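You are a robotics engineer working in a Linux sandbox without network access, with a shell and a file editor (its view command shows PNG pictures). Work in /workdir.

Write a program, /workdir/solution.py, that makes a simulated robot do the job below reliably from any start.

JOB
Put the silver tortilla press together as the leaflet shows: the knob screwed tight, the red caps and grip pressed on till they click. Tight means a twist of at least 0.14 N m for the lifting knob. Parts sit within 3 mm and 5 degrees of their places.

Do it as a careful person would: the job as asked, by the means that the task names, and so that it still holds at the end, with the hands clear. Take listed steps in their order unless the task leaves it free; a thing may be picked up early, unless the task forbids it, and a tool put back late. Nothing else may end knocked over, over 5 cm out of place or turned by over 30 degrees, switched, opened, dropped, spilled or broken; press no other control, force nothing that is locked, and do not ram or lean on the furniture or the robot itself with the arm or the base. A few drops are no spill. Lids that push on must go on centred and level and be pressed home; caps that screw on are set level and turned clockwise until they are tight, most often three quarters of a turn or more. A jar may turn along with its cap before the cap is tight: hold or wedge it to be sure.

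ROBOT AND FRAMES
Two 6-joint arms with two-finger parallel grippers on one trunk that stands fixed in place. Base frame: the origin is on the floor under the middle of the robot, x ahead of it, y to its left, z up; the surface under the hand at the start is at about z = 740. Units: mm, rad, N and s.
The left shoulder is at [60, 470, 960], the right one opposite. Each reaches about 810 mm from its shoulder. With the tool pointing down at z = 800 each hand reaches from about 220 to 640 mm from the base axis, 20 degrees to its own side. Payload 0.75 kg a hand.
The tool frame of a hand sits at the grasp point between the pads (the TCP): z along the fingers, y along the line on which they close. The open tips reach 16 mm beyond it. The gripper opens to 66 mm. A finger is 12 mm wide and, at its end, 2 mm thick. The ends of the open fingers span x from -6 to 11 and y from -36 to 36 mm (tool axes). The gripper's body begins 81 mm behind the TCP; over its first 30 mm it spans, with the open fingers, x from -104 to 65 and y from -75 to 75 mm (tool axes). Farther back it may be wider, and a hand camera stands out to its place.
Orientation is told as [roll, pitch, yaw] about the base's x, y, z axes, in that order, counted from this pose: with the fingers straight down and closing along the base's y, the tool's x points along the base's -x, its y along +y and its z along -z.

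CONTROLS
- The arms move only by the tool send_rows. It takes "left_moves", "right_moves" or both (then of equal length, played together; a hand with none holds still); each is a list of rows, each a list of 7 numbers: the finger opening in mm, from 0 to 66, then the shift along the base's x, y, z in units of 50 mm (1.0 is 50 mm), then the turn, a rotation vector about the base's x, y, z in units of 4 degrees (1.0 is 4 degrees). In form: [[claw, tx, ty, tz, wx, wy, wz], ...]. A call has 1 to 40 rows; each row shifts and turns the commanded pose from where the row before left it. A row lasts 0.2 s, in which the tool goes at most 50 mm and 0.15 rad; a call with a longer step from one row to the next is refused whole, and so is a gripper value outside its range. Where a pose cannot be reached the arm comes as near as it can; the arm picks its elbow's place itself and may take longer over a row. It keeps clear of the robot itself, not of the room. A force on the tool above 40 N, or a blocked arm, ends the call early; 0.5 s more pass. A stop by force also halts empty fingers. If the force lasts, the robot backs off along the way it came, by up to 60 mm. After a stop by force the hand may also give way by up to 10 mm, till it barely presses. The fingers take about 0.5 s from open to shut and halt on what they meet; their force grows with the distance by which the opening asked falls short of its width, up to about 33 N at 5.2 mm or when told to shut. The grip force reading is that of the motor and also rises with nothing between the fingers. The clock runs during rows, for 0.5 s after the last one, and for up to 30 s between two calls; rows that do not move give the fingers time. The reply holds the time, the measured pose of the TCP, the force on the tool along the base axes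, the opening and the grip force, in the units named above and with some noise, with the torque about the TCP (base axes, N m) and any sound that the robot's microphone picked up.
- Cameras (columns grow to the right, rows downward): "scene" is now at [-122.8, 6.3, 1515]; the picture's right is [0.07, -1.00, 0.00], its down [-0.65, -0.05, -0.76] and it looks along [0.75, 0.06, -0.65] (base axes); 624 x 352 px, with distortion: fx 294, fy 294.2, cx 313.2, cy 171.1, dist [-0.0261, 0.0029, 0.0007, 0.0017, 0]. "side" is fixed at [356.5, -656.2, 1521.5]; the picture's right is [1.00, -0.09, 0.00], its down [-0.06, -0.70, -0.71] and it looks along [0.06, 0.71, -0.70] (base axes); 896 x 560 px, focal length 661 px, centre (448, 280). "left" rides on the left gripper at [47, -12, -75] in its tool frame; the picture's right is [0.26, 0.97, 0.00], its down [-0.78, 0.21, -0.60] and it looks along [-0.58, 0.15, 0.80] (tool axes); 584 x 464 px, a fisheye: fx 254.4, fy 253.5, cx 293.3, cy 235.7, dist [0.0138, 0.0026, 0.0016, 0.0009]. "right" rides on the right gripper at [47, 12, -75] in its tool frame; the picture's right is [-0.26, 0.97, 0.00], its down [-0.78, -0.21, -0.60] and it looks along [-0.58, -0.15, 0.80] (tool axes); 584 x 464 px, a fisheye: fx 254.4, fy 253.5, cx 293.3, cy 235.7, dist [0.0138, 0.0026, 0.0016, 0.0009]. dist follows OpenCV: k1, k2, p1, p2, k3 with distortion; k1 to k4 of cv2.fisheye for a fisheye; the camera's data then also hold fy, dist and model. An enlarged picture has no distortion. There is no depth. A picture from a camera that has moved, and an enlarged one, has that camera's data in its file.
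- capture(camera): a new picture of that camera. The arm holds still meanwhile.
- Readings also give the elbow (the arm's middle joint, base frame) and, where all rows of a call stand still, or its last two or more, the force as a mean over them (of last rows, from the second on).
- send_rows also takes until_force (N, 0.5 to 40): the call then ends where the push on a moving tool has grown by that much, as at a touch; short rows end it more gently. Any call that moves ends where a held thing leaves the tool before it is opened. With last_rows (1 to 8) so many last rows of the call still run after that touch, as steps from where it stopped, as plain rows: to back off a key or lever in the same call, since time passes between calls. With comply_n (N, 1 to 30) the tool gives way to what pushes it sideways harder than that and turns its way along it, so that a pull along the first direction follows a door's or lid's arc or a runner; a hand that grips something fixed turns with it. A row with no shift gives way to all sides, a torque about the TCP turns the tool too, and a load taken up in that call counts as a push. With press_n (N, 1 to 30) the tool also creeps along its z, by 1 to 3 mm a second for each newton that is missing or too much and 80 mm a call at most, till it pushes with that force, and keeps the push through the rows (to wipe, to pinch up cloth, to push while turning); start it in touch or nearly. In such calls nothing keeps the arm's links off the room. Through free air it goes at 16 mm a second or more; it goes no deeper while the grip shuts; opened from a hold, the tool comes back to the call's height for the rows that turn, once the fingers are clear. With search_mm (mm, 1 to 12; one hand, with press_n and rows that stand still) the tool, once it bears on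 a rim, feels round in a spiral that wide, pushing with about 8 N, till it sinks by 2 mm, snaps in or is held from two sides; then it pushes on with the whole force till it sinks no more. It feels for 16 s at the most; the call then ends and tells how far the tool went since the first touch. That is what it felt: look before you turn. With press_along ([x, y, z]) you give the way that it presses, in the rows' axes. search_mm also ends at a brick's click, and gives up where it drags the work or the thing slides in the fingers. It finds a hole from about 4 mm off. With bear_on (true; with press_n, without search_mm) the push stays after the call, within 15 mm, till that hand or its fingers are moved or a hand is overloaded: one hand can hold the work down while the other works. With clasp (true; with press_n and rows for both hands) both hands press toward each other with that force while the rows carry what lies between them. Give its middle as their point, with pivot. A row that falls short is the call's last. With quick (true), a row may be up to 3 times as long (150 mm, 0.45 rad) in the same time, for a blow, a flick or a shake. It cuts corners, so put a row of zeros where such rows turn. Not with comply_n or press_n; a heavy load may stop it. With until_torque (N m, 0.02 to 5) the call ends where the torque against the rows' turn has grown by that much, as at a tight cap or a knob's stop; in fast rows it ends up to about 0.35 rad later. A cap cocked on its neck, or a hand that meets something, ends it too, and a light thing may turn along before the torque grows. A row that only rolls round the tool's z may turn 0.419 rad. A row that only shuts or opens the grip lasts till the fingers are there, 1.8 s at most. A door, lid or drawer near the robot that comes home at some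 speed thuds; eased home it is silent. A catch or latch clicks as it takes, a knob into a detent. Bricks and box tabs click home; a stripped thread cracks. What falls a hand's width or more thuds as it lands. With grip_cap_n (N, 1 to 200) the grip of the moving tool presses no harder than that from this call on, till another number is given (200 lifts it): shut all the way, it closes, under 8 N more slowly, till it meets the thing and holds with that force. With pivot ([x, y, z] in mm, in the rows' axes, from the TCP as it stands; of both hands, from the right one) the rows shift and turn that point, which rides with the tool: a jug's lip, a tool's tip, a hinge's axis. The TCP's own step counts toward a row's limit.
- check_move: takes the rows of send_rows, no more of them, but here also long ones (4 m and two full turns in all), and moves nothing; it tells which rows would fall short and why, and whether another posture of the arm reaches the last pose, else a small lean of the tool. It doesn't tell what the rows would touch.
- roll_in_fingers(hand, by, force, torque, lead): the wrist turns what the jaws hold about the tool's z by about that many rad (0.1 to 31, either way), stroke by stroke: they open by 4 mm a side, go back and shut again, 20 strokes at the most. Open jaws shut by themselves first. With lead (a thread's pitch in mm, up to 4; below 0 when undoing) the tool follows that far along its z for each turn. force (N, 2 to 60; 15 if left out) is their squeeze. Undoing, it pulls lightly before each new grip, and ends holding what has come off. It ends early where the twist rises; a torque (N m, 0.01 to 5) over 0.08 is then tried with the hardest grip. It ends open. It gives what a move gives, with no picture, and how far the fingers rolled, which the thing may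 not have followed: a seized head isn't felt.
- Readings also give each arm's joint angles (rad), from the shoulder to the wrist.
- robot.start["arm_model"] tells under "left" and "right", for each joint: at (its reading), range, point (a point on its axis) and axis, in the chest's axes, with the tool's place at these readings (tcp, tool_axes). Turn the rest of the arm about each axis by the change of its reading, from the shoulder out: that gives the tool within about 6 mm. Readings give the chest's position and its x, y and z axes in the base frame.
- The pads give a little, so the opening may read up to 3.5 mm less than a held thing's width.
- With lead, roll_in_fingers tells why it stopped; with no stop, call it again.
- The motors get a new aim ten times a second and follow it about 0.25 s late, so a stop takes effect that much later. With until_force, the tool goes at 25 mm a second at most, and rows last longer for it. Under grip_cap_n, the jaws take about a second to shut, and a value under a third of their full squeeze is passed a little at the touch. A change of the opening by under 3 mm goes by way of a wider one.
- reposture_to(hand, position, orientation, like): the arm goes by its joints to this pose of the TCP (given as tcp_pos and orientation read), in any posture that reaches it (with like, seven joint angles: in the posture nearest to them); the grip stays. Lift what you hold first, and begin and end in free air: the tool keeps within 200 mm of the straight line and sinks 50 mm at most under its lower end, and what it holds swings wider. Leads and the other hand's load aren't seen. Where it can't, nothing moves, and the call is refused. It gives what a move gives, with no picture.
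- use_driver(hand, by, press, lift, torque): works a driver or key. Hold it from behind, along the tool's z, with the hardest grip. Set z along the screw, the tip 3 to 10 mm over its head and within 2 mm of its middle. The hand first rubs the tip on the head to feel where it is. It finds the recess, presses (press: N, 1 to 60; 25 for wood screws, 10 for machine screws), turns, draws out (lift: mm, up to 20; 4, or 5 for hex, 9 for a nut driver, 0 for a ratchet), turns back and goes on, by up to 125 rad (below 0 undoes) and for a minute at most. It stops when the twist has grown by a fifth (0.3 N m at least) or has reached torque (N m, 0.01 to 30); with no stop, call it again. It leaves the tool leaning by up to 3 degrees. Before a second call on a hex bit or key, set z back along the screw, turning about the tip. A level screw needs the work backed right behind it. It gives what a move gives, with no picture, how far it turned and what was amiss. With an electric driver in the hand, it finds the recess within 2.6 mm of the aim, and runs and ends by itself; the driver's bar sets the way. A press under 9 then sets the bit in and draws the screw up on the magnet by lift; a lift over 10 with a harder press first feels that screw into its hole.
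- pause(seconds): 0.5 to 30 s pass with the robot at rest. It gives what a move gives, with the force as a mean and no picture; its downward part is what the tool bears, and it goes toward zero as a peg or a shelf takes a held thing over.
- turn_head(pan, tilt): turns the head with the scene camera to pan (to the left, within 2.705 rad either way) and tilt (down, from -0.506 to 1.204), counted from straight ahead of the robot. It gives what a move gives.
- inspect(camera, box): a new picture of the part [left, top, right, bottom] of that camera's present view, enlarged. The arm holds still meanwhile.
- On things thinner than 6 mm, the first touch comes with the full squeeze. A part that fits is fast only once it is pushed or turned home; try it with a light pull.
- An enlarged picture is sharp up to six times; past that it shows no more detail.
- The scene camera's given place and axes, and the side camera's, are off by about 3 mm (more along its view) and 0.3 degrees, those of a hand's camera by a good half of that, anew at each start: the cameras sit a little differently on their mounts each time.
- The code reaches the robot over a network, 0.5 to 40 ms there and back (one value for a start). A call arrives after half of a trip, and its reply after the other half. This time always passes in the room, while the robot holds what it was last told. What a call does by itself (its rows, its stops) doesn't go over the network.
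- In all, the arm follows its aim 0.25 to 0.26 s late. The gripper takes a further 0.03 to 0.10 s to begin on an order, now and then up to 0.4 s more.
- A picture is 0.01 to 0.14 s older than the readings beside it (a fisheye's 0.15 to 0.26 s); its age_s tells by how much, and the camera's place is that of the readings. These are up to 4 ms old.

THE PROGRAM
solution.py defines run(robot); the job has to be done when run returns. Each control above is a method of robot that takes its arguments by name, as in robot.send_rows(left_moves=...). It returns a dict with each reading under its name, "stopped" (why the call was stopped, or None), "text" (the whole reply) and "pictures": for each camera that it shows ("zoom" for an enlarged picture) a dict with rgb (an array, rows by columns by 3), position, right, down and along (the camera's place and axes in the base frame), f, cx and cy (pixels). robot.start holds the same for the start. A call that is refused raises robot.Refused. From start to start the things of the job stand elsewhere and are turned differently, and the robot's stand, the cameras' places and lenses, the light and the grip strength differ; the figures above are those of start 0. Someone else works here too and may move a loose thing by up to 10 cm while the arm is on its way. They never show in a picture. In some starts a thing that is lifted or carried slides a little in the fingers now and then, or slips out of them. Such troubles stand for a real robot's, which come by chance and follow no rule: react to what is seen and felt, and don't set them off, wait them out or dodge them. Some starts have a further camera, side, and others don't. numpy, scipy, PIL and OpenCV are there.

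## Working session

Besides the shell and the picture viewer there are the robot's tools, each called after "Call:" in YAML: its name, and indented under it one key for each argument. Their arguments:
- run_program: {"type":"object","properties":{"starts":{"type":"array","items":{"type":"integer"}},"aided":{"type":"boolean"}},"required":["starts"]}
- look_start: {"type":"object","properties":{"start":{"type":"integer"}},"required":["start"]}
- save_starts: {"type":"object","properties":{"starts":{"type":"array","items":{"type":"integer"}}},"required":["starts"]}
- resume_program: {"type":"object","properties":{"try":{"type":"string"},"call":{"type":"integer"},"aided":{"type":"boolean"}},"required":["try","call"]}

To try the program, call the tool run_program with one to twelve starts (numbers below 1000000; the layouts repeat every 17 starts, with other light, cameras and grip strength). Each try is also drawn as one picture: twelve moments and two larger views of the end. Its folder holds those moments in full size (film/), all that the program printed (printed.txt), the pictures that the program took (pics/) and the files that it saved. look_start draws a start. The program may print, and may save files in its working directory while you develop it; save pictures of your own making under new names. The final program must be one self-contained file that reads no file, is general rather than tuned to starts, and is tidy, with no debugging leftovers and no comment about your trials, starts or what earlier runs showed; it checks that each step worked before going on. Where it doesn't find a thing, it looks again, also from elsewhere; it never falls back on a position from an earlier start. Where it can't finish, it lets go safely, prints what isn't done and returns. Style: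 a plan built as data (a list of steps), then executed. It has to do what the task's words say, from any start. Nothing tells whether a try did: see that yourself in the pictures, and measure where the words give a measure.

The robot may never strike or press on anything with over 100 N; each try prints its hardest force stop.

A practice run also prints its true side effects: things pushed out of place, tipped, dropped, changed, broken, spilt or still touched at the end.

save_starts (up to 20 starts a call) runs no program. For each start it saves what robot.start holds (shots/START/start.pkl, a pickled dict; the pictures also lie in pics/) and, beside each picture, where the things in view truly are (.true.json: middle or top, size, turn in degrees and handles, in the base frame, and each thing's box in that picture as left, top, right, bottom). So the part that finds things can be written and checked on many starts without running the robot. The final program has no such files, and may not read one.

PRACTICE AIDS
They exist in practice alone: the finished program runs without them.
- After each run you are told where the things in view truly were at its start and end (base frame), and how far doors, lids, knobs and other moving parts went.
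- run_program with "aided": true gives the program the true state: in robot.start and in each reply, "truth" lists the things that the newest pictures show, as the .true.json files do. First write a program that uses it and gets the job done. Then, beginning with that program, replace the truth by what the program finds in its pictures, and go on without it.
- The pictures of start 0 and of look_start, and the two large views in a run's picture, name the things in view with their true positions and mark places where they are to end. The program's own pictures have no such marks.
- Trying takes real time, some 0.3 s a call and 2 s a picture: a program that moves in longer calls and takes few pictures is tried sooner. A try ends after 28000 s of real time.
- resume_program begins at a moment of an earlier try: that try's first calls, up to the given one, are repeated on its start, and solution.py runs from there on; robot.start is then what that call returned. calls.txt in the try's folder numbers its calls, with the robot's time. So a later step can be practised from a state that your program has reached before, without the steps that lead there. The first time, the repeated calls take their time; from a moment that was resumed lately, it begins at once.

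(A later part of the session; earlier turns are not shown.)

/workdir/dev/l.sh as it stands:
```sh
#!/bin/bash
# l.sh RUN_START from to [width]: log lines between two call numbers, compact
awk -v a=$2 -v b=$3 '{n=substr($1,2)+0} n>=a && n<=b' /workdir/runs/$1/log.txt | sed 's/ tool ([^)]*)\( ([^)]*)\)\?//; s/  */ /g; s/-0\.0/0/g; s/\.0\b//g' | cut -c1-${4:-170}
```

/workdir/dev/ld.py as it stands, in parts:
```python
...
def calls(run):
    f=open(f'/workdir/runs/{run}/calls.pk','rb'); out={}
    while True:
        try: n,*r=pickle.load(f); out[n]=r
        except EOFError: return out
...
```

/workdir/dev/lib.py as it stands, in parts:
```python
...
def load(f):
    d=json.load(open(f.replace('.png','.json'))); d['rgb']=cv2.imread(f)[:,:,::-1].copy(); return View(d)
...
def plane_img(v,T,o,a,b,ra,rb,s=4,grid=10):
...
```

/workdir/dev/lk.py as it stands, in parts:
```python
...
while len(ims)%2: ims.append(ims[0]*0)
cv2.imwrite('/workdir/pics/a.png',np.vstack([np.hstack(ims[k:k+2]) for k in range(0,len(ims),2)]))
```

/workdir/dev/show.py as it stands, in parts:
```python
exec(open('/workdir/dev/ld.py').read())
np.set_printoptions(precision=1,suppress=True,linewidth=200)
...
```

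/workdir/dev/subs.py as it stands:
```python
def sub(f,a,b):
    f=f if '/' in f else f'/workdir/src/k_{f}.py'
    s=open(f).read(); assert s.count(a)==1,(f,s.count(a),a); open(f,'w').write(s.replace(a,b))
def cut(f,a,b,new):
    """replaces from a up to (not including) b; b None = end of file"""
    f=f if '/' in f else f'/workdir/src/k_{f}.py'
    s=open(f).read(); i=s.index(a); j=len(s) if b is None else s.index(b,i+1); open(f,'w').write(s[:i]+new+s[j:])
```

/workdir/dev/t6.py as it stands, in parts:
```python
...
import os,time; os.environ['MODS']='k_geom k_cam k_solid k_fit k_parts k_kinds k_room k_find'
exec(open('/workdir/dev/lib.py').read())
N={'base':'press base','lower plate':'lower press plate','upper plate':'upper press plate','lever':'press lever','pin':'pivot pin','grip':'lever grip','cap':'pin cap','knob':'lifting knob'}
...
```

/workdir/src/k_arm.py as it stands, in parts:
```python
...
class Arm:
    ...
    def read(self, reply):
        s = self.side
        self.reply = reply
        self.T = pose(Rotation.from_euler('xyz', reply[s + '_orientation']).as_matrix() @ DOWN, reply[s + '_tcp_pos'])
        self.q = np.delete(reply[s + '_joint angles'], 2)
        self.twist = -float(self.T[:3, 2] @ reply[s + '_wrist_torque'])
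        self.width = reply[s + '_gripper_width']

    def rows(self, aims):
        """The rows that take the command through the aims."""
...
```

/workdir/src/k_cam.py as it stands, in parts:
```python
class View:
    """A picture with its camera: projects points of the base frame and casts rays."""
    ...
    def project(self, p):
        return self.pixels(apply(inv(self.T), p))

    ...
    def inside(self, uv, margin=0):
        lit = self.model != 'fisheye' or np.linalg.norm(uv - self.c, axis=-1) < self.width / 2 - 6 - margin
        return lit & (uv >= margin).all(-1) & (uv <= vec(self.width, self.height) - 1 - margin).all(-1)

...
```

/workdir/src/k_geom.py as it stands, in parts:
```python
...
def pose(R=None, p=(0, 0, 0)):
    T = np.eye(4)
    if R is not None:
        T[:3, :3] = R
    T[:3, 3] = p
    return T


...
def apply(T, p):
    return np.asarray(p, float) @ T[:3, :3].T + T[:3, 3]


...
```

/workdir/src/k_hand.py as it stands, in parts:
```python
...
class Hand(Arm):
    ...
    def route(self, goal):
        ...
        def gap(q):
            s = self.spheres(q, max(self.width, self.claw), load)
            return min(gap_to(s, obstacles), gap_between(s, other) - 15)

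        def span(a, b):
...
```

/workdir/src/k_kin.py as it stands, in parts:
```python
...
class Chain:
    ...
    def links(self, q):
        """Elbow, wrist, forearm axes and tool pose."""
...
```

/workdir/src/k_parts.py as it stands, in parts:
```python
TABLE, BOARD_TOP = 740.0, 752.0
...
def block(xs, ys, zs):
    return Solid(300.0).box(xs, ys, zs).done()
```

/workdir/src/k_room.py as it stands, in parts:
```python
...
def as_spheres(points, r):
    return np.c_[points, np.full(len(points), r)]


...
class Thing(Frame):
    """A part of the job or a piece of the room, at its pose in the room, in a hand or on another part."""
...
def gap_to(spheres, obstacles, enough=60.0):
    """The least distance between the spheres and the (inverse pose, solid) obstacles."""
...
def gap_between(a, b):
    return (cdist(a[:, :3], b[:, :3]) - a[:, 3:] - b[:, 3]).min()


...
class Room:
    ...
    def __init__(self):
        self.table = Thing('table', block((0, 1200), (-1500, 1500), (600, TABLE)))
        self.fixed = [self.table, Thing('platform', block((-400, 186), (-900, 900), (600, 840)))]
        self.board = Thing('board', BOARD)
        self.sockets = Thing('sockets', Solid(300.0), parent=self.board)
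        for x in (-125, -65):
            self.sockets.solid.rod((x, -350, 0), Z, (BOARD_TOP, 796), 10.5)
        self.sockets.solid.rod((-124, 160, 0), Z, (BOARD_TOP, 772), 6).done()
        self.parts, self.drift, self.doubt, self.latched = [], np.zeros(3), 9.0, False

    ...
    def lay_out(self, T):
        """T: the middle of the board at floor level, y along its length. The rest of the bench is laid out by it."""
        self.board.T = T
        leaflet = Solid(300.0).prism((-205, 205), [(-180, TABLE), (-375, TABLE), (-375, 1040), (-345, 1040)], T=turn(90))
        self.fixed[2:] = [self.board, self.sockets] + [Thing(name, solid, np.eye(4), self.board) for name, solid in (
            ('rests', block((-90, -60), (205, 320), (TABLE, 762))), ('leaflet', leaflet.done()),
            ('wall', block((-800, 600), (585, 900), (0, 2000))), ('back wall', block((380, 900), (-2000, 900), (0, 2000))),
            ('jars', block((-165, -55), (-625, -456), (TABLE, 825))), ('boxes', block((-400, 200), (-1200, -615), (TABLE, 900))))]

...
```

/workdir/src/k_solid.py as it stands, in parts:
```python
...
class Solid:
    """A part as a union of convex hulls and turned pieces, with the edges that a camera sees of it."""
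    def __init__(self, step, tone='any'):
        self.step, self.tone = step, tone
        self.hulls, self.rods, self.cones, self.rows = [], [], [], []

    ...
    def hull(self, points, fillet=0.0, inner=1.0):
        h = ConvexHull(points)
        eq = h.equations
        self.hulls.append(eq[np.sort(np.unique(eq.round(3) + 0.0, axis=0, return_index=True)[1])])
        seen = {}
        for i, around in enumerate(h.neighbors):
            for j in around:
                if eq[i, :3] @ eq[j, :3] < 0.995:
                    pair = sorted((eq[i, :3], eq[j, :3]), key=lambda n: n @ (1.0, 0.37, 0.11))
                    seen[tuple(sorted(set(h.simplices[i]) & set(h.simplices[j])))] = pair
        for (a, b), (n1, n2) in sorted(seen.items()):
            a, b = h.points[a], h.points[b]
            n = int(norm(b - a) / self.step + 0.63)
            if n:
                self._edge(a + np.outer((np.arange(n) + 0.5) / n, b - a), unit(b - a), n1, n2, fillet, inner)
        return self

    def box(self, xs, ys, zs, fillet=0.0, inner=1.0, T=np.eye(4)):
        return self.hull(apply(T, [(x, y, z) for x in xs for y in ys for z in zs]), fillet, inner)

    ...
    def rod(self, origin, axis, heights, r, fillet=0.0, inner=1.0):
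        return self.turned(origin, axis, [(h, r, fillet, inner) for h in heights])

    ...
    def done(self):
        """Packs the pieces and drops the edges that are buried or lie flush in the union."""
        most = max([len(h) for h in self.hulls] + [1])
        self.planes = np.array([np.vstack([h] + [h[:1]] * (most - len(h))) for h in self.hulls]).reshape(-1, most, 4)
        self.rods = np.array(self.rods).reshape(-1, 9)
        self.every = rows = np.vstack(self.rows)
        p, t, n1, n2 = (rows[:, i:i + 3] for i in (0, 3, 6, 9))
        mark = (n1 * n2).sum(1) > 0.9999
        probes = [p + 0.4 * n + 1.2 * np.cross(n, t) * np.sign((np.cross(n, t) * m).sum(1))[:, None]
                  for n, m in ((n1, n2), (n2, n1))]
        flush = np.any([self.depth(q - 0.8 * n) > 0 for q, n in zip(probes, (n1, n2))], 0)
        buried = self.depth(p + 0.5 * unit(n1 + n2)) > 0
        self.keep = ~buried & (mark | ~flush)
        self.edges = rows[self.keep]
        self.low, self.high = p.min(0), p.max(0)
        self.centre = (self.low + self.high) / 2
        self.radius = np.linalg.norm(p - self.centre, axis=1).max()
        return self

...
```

```bash
cd /workdir; ls runs/044_start35/pics | grep -E 'zoom|scene' | tail -32 | head -30 | tr '\n' ' '; grep -n "def plane_img" -A14 dev/lib.py; cat src/k_cam.py | head -60; python3 - <<'E'
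import json,glob
for n in range(17):
    seen={}
    for f in glob.glob(f'shots/{n}/pics/*.true.json'):
        d=json.load(open(f)); d=d if isinstance(d,list) else d.get('things',d)
        for t in d: seen.setdefault(t['name'],[]).append(t)
    pin=min(t['centre'] for t in seen['pivot pin']); b=(pin[0]+125,pin[1]+350)
    print(n,b,[(k[:9],round(v[0]['centre'][0]-b[0]),round(v[0]['centre'][1]-b[1])) for k,v in sorted(seen.items()) if 'jar' in k or 'masa' in k or k=='brown carton left wall'])
E
```

```text
977_zoom.json 977_zoom.png 978_zoom.json 978_zoom.png 979_zoom.json 979_zoom.png 980_zoom.json 980_zoom.png 981_zoom.json 981_zoom.png 982_zoom.json 982_zoom.png 983_zoom.json 983_zoom.png 984_zoom.json 984_zoom.png 985_zoom.json 985_zoom.png 986_zoom.json 986_zoom.png 987_zoom.json 987_zoom.png 988_zoom.json 988_zoom.png 989_zoom.json 989_zoom.png 990_zoom.json 990_zoom.png 991_zoom.json 991_zoom.png 13:def plane_img(v,T,o,a,b,ra,rb,s=4,grid=10):
14-    A,B=np.meshgrid(np.arange(ra[0],ra[1],1/s),np.arange(rb[1],rb[0],-1/s))
15-    P=apply(T,np.array(o)+A[...,None]*a+B[...,None]*b)
16-    im=v.sample(v.rgb,v.project(P))[:,:,::-1].copy()
17-    for x in range(int(np.ceil(ra[0]/grid))*grid,int(ra[1]),grid):
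18-        for y in range(int(np.ceil(rb[0]/grid))*grid,int(rb[1]),grid):
19-            cv2.circle(im,(int((x-ra[0])*s),int((rb[1]-y)*s)),1,(0,255,255),-1)
20-        if x%(2*grid)==0: cv2.putText(im,str(x),(int((x-ra[0])*s)-8,10),0,0.35,(0,255,255),1)
21-    for y in range(int(np.ceil(rb[0]/grid))*grid,int(rb[1]),grid):
22-        if y%(2*grid)==0: cv2.putText(im,str(y),(0,int((rb[1]-y)*s)+3),0,0.35,(0,255,255),1)
23-    return im
24-def save(ims,name='a',axis=0):
25-    if axis==0:
26-        W=max(i.shape[1] for i in ims); im=np.vstack([np.pad(i,((0,2),(0,W-i.shape[1]),(0,0))) for i in ims])
27-    else:
class View:
    """A picture with its camera: projects points of the base frame and casts rays."""

    def __init__(self, pic):
        self.rgb = pic['rgb']
        self.height, self.width = self.rgb.shape[:2]
        u, _, vt = np.linalg.svd(np.column_stack([pic['right'], pic['down'], pic['along']]))
        self.T = pose(u @ vt, pic['position'])
        self.f = vec(pic['f'], pic.get('fy', pic['f']))
        self.c = vec(pic['cx'], pic['cy']) - 0.5
        self.model = pic.get('model') if pic.get('dist') is not None else None
        self.dist = np.array(pic['dist'], float) if self.model else None
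        self.levels = {}

    def level(self, n, tone='any'):
        """The picture halved n times, as colours with the dark tones spread or as the strength of one tone."""
        if (n, tone) not in self.levels:
            if n:
                image = cv2.pyrDown(self.level(n - 1, tone))
            elif tone == 'red':
                c = self.level(0)
                image = 1.5 * np.clip(c[..., 0] - np.maximum(c[..., 1], c[..., 2]), 0, 90)
            elif tone == 'dark':
                image = -1.5 * self.level(0).max(-1)
            else:
                image = 16 * np.sqrt(cv2.GaussianBlur(self.rgb.astype(np.float32), (0, 0), 0.8) + 8)
            self.levels[n, tone] = image
        return self.levels[n, tone]

    def edge_maps(self, n, tone):
        """For sixteen directions of an edge's normal, how much each pixel of a level looks like such an edge."""
        if ('edges', n, tone) not in self.levels:
            image = self.level(n, tone)
            gx, gy = (np.atleast_3d(cv2.Sobel(image, -1, k, 1 - k) / 8) for k in (1, 0))
            slopes = [np.cos(a) * gx + np.sin(a) * gy for a in np.arange(16, dtype=np.float32) * np.float32(np.pi / 8)]
            sizes = [np.linalg.norm(g, axis=-1) for g in slopes[:8]]
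            maps = []
            for k, slope in enumerate(slopes):
                clean = np.maximum(sizes[k % 8] - 1.2 * sizes[(k + 4) % 8], 0) ** 2
                clean *= tone == 'any' or slope[..., 0] < 0
                edge = clean / (clean + (25.0 if tone == 'any' else 100.0))
                maps.append(cv2.GaussianBlur(edge, (0, 0), 0.8) - 0.8 * cv2.GaussianBlur(edge, (0, 0), 5))
            self.levels['edges', n, tone] = np.array(maps)
        return self.levels['edges', n, tone]

    def pixels(self, q):
        """Pixels of points given in the camera's frame."""
        if self.model == 'fisheye':
            r = np.hypot(q[..., 0], q[..., 1]) + 1e-9
            t = np.arctan2(r, q[..., 2])
            k, t2 = self.dist, t * t
            xy = q[..., :2] * (t * (1 + t2 * (k[0] + t2 * (k[1] + t2 * (k[2] + t2 * k[3])))) / r)[..., None]
        else:
            xy = q[..., :2] / np.maximum(q[..., 2:], 1e-3)
            if self.model:
                k1, k2, p1, p2, k3 = self.dist
                x, y = xy[..., 0], xy[..., 1]
                r2 = np.minimum(x * x + y * y, 4.0)
                g = 1 + r2 * (k1 + r2 * (k2 + r2 * k3))
                xy = np.stack([x * g + 2 * p1 * x * y + p2 * (r2 + 2 * x * x),
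0 (572.0, 110.0) [('green sal', -100, -585), ('red salsa', -120, -495)]
1 (572.0, 160.0) [('green sal', -100, -585), ('red salsa', -120, -495)]
2 (572.0, 160.0) [('green sal', -100, -585), ('red salsa', -120, -495)]
3 (632.0, 70.0) [('brown car', -285, -785)]
4 (572.0, 110.0) [('green sal', -100, -585), ('red salsa', -120, -495)]
5 (572.0, 110.0) [('green sal', -100, -585), ('red salsa', -120, -495)]
6 (563.0, 65.0) [('green sal', -91, -590), ('red salsa', -111, -500)]
7 (572.0, 260.0) [('green sal', -100, -585), ('red salsa', -120, -495)]
8 (572.0, 260.0) [('green sal', -100, -585), ('red salsa', -120, -495)]
9 (572.0, 210.0) [('green sal', -100, -585), ('masa flou', -80, -690), ('red salsa', -120, -495)]
10 (572.0, 160.0) [('green sal', -100, -585), ('red salsa', -120, -495)]
11 (572.0, 160.0) [('red salsa', -120, -495)]
12 (572.0, 110.0) [('red salsa', -120, -495)]
13 (574.0, 273.0) [('green sal', -102, -598), ('red salsa', -122, -508)]
14 (571.0, 72.0) [('red salsa', -119, -507)]
15 (572.0, 160.0) [('red salsa', -120, -495)]
16 (622.0, 160.0) [('green sal', -100, -585), ('masa flou', -80, -690), ('red salsa', -120, -495)]
```

```bash
cd /workdir; cat > /tmp/a.py <<'E'
exec(open('/workdir/dev/ld.py').read())
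t=open('/workdir/dev/lib.py').read(); exec(t[t.index('def plane_img'):t.index('def save')])
import glob
B=pose(None,(572-5,160+3.5,0))
best=[]
for f in sorted(glob.glob('/workdir/runs/044_start35/pics/*_zoom.json')):
    n=os.path.basename(f)[:-5]
    if int(n.split('_')[0])<745: continue
    d=json.load(open(f)); d['rgb']=np.zeros((352,624,3),np.uint8); im=cv2.imread(f[:-4]+'png'); d['rgb']=im[...,::-1].copy(); v=View(d)
    if v.inside(v.project(apply(B,np.array([[-130,150,760.],[-20,380,760],[-20,150,760],[-130,380,760]]))),0).all(): best.append((v.f[0],n,v))
best.sort(key=lambda x:-x[0]); print([(b[0],b[1]) for b in best[:4]])
ims=[plane_img(best[0][2],B,(0,0,z),Y,-X,(130,400),(0,150),s=3) for z in (752,763)]
cv2.imwrite('/workdir/pics/a.png',np.vstack(ims))
E
python3 /tmp/a.py
```

```text
[(np.float64(1488.8), '1026_zoom'), (np.float64(1488.8), '882_zoom'), (np.float64(1488.8), '954_zoom'), (np.float64(1479.4), '810_zoom')]
```

View /workdir/pics/a.png

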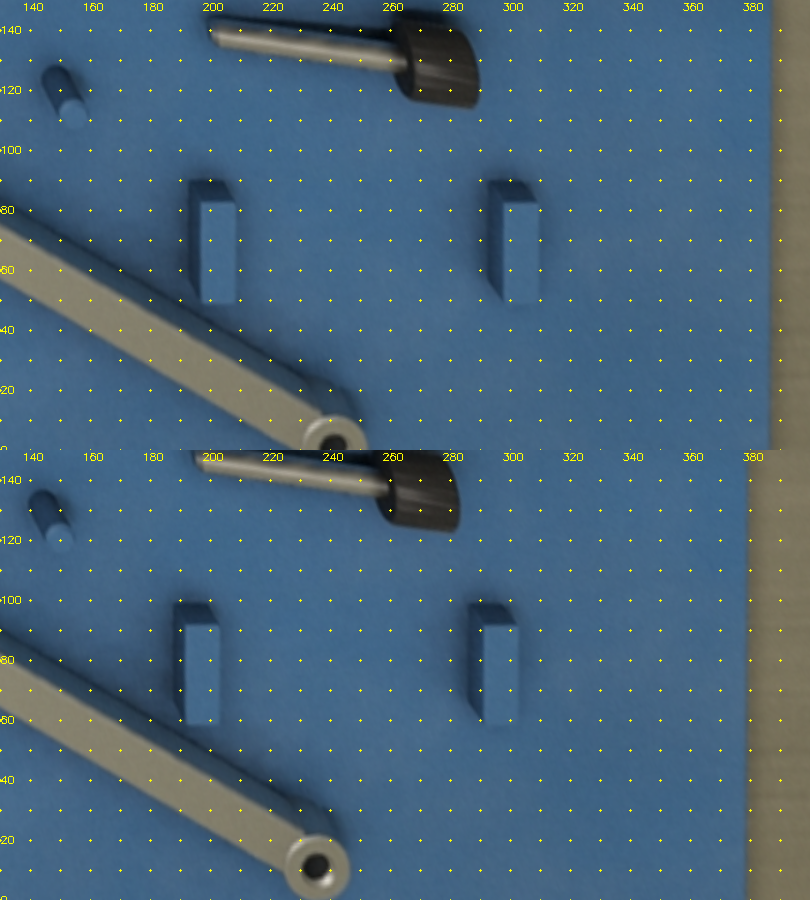

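```bash
cd /workdir; cat > /tmp/a.py <<'E'
exec(open('/workdir/dev/ld.py').read())
import glob,re
for run in sorted(glob.glob('/workdir/runs/04[34]_*')):
    c=calls(os.path.basename(run))
    for n,(name,k,r) in c.items():
        if 'out of reach' in r['text']:
            s='left' if 'left_moves' in k else 'right'; rows=np.array(k[s+'_moves'])
            p=next(c[m][2] for m in range(n-1,0,-1) if s+'_tcp_pos' in c[m][2])
            print(os.path.basename(run),n,s,len(rows),'from',np.round(p[s+'_tcp_pos']),'to',np.round(p[s+'_tcp_pos']+rows[:,1:4].sum(0)*50),'at',np.round(r[s+'_tcp_pos']),np.round(r[s+'_joint angles'],2),[l for l in r['text'].split('\n') if 'out of reach' in l][0][:330])
E
python3 /tmp/a.py; cat src/k_kin.py
```

```text
043_start12 814 right 1 from [388. -38. 838.] to [388. -38. 838.] at [388. -38. 839.] [ 1.   0.7  0.   1.3 -0.2  1.   1.2] right hand out of reach, approached as far as the arm can: row 1 (row 1: the arm can't take that pose from this posture; short by 0.0 mm and 0.07 rad)
043_start13 422 left 1 from [514. 163. 774.] to [514. 163. 774.] at [514. 163. 776.] [ 0.4  0.8  0.   1.5  0.7  0.8 -1.5] left hand out of reach, approached as far as the arm can: row 1 (row 1: the arm can't take that pose from this posture; short by 0.0 mm and 0.052 rad)
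043_start2 736 right 37 from [ 271. -451. 1046.] to [110.  -8. 929.] at [  92. -447. 1020.] [ 0.5 -0.6  0.   2.4  0.   2.  -0.6] right hand out of reach, approached as far as the arm can: row 8 (row 8: the arm would meet the robot's body; short by 9.0 mm and 0.035 rad)
043_start2 966 right 1 from [377. -41. 827.] to [377. -41. 827.] at [377. -40. 827.] [ 1.1  0.6  0.   1.5 -0.4  0.8  1.2] right hand out of reach, approached as far as the arm can: row 1 (row 1: the arm can't take that pose from this posture; short by 0.0 mm and 0.07 rad)
043_start3 879 left 3 from [490. -19. 827.] to [486. -23. 829.] at [490. -19. 827.] [ 0.7  0.9  0.   1.   0.8  0.8 -1.4] left hand out of reach, approached as far as the arm can: row 1 (row 1: the arm would meet the other arm; short by 5.0 mm and 0.0 rad)
044_start35 728 right 34 from [ 267. -449. 1040.] to [103.  -3. 931.] at [ -27.  -42. 1154.] [ 2.2  0.5  0.   1.1 -1.3  2.  -1. ] right hand out of reach, approached as far as the arm can: row 27 (row 27: the arm would meet the robot's body; short by 12.0 mm and 0.017 rad)
044_start48 663 right 34 from [ 263. -451. 1044.] to [106. -12. 926.] at [  -8.  -30. 1112.] [ 2.1  0.5  0.   1.2 -1.2  2.  -1.1] right hand out of reach, approached as far as the arm can: row 29 (row 29: the arm would meet the robot's body; short by 42.0 mm and 0.122 rad)
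044_start50 1022 right 2 from [195. -98. 817.] to [192. -97. 816.] at [195. -98. 817.] [ 0.8  0.5  0.   2.2  1.6  1.  -1.8] right hand out of reach, approached as far as the arm can: row 1 (row 1: the arm would meet the robot's body; short by 3.0 mm and 0.017 rad)
044_start50 1027 right 2 from [195. -97. 817.] to [187. -93. 816.] at [196. -97. 818.] [ 0.8  0.5  0.   2.2  1.6  1.  -1.8] right hand out of reach, approached as far as the arm can: row 1 (row 1: the arm would meet the robot's body; short by 9.0 mm and 0.035 rad)
044_start50 1032 right 2 from [196. -97. 818.] to [ 191. -101.  831.] at [196. -97. 818.] [ 0.8  0.5  0.   2.2  1.6  1.  -1.7] right hand out of reach, approached as far as the arm can: row 1 (row 1: the arm would meet the robot's body; short by 15.0 mm and 0.035 rad)
UPPER_ARM, FOREARM, HAND, ELBOW_BEND = 305.94, 300.0, 199.7, 0.1974
LIMITS = np.array([[-3.05, 3.05], [-1.81, 1.22], [0.2, 3.10], [-3.05, 3.05], [-1.83, 2.19], [-3.05, 3.05]])


class Chain:
    """Kinematics of one arm; q holds waist, shoulder, elbow, forearm roll, wrist pitch and wrist roll."""

    def __init__(self, side):
        self.sign = 1 if side == 'right' else -1
        self.shoulder = vec(60, -470 * self.sign, 960)

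    def links(self, q):
        """Elbow, wrist, forearm axes and tool pose."""
        waist = rot(Z * self.sign * q[0])
        elbow = self.shoulder + waist @ rot(Y * (q[1] + ELBOW_BEND)) @ Z * UPPER_ARM
        fore = waist @ rot(Y * (q[1] + q[2]))
        wrist = elbow + fore[:, 2] * FOREARM
        R = fore @ rot(Z * self.sign * q[3]) @ rot(Y * q[4]) @ rot(Z * self.sign * q[5])
        return elbow, wrist, fore, pose(R, wrist + R[:, 2] * HAND)

    def forward(self, q):
        return self.links(q)[3]

    def jacobian(self, q):
        elbow, wrist, fore, T = self.links(q)
        bend = fore @ rot(Z * self.sign * q[3]) @ Y
        axes = np.array([Z * self.sign, fore[:, 1], fore[:, 1], fore[:, 2] * self.sign, bend, T[:3, 2] * self.sign])
        points = np.array([self.shoulder, self.shoulder, elbow, wrist, wrist, wrist])
        return np.vstack([np.cross(axes, T[:3, 3] - points).T, axes.T])

    def stretch(self, T):
        return norm(T[:3, 3] - HAND * T[:3, 2] - self.shoulder)

    def leverage(self, T):
        """How far out from the shoulder the hand and its load weigh."""
        out = (T[:3, 3] - self.shoulder)[:2]
        return 0.4 * norm(out) + 0.6 * norm(out - HAND * T[:2, 2])

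    def solve(self, T, margin=0.0):
        """The postures that reach the pose, the joints that far within their limits."""
        w = T[:3, 3] - HAND * T[:3, 2] - self.shoulder
        d = norm(w)
        if not 120 < d < UPPER_ARM + FOREARM - 0.5:
            return []
        heading = np.arctan2(w[1], w[0])
        upper = np.arccos(w[2] / d) - np.arccos((UPPER_ARM ** 2 + d * d - FOREARM ** 2) / (2 * UPPER_ARM * d))
        fore = upper + np.arccos((d * d - UPPER_ARM ** 2 - FOREARM ** 2) / (2 * UPPER_ARM * FOREARM))
        M = (rot(Z * heading) @ rot(Y * fore)).T @ T[:3, :3]
        found = []
        for s in (1, -1):
            q = vec(self.sign * heading, upper - ELBOW_BEND, fore - upper + ELBOW_BEND,
                    self.sign * np.arctan2(s * M[1, 2], s * M[0, 2]), s * np.arccos(np.clip(M[2, 2], -1, 1)),
                    self.sign * np.arctan2(s * M[2, 1], -s * M[2, 0]))
            if (q > LIMITS[:, 0] + margin).all() and (q < LIMITS[:, 1] - margin).all():
                found.append(q)
        return found

    def near(self, T, q, margin=0.0):
        """The posture for the pose that lies next to q, or None."""
        found = [p for p in self.solve(T, margin) if np.abs(p - q)[3:].max() < 1.5]
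        return min(found, key=lambda p: norm(p - q)) if found else None
```

```bash
cd /workdir; python3 - <<'E'
exec(open('/workdir/dev/subs.py').read())
sub('solid',"        self.hulls, self.rods, self.cones, self.rows = [], [], [], []","        self.hulls, self.rods, self.cones, self.rows, self.corners = [], [], [], [], []")
sub('solid',"        eq = h.equations\n","        eq = h.equations\n        self.corners += list(h.points)\n")
sub('solid',"self.low, self.high = p.min(0), p.max(0)","self.low, self.high = np.min([*p, *self.corners], 0), np.max([*p, *self.corners], 0)")
sub('room',"""        self.fixed = [self.table, Thing('platform', block((-400, 186), (-900, 900), (600, 840)))]
""","""        trunk = Solid(300.0).box((-400, 192), (-900, 900), (600, 840)).box((-400, -10), (-250, 250), (840, 1800))
        for y in (-470, 470):
            trunk.rod((60, y, 0), Z, (840, 1000), 70)
        self.fixed = [self.table, Thing('trunk', trunk.done())]
""")
sub('room',"""        self.sockets.solid.rod((-124, 160, 0), Z, (BOARD_TOP, 772), 6).done()
""","""        for y in (200, 300):
            self.sockets.solid.box((-92, -58), (y - 7, y + 7), (BOARD_TOP, 762))
        self.sockets.solid.rod((-124, 154, 0), Z, (BOARD_TOP, 772), 7).done()
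""")
sub('room',"""            ('rests', block((-90, -60), (205, 320), (TABLE, 762))), ('leaflet', leaflet.done()),
""","""            ('leaflet', leaflet.done()),
""")
sub('room',"block((-165, -55), (-625, -456), (TABLE, 825))","block((-158, -58), (-630, -460), (TABLE, 822))")
sub('hand',"""            return min(gap_to(s, obstacles), gap_between(s, other) - 15)
""","""            upper_arm = as_spheres(np.linspace(self.chain.shoulder, self.chain.links(q)[0], 7), 45)
            return min(gap_to(s, obstacles), gap_between(s, other) - 15, gap_between(s[:-7], upper_arm))
""")
E
dev/l.sh 044_start48 655 835 330; ls runs/044_start48/ov | awk -F. '$1>660 && $1<840' | tr '\n' ' '
```

```text
[655 919/1993] look l 3 ok lever:0.58/127 (-0.1 -0.6 0.2) 
[658 923/1996] pinched w13.3 off (0.3 -0.1 0.7 0.1 -0.1 0.2)
[661 925/2000] look l 3 ok lever:0.60/104 (0.3 0.1 -1) slip(0.3 0.4 -1 0.4 0 0.1)
[663 941/2020] ! send_rows stopped: None heard: None OOR
[664 941/2020] TROUBLE the right hand fell short (out of reach) @ lay_lever bring come_in call_other watch go travel carry_out
[665 946/2025] put (340,293,751 y150 t1)
[669 954/2033] look l 3 ok lever:0.60/111 (0 -0.4 -3.1) slip(0.9 0.5 -2.8 0.4 -1.3 0.7)
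[676 961/2040] look l 32 ok lever:0.66/130 (-1.4 0.5 -1.5) 
[743 1110/2435] survey base(367,-55,746 y-90 t6) lever(393,-346,750 y-3 t1) pin(342,213,744 y-90 t84) grip(417,349,752 y18 t1) cap(353,-250,739 y30 t1) drift (-1.4 -0.1 0)
[746 1114/2441] look r 32 FAIL lever:0.09/158 (0 0 0) 
[746 1114/2441] TROUBLE the lever is not where it should be @ lay_lever bring fetch clear park picks glance look
[832 1354/2916] TROUBLE the lever is nowhere to be seen @ survey
0661.jpg 0669.jpg 0676.jpg 0746.jpg 
```

```bash
cd /workdir && ls && wc -l src/*.py
```

```text
__pycache__
dev
old
pics
runs
shots
solution.py
src
start0
   147 src/k_arm.py
    92 src/k_cam.py
   187 src/k_find.py
   218 src/k_fit.py
    75 src/k_geom.py
   170 src/k_hand.py
   137 src/k_haul.py
   319 src/k_job.py
    61 src/k_kin.py
    71 src/k_kinds.py
   114 src/k_look.py
    90 src/k_parts.py
   278 src/k_plan.py
   165 src/k_room.py
   162 src/k_solid.py
   496 src/k_steps.py
  2782 total
```

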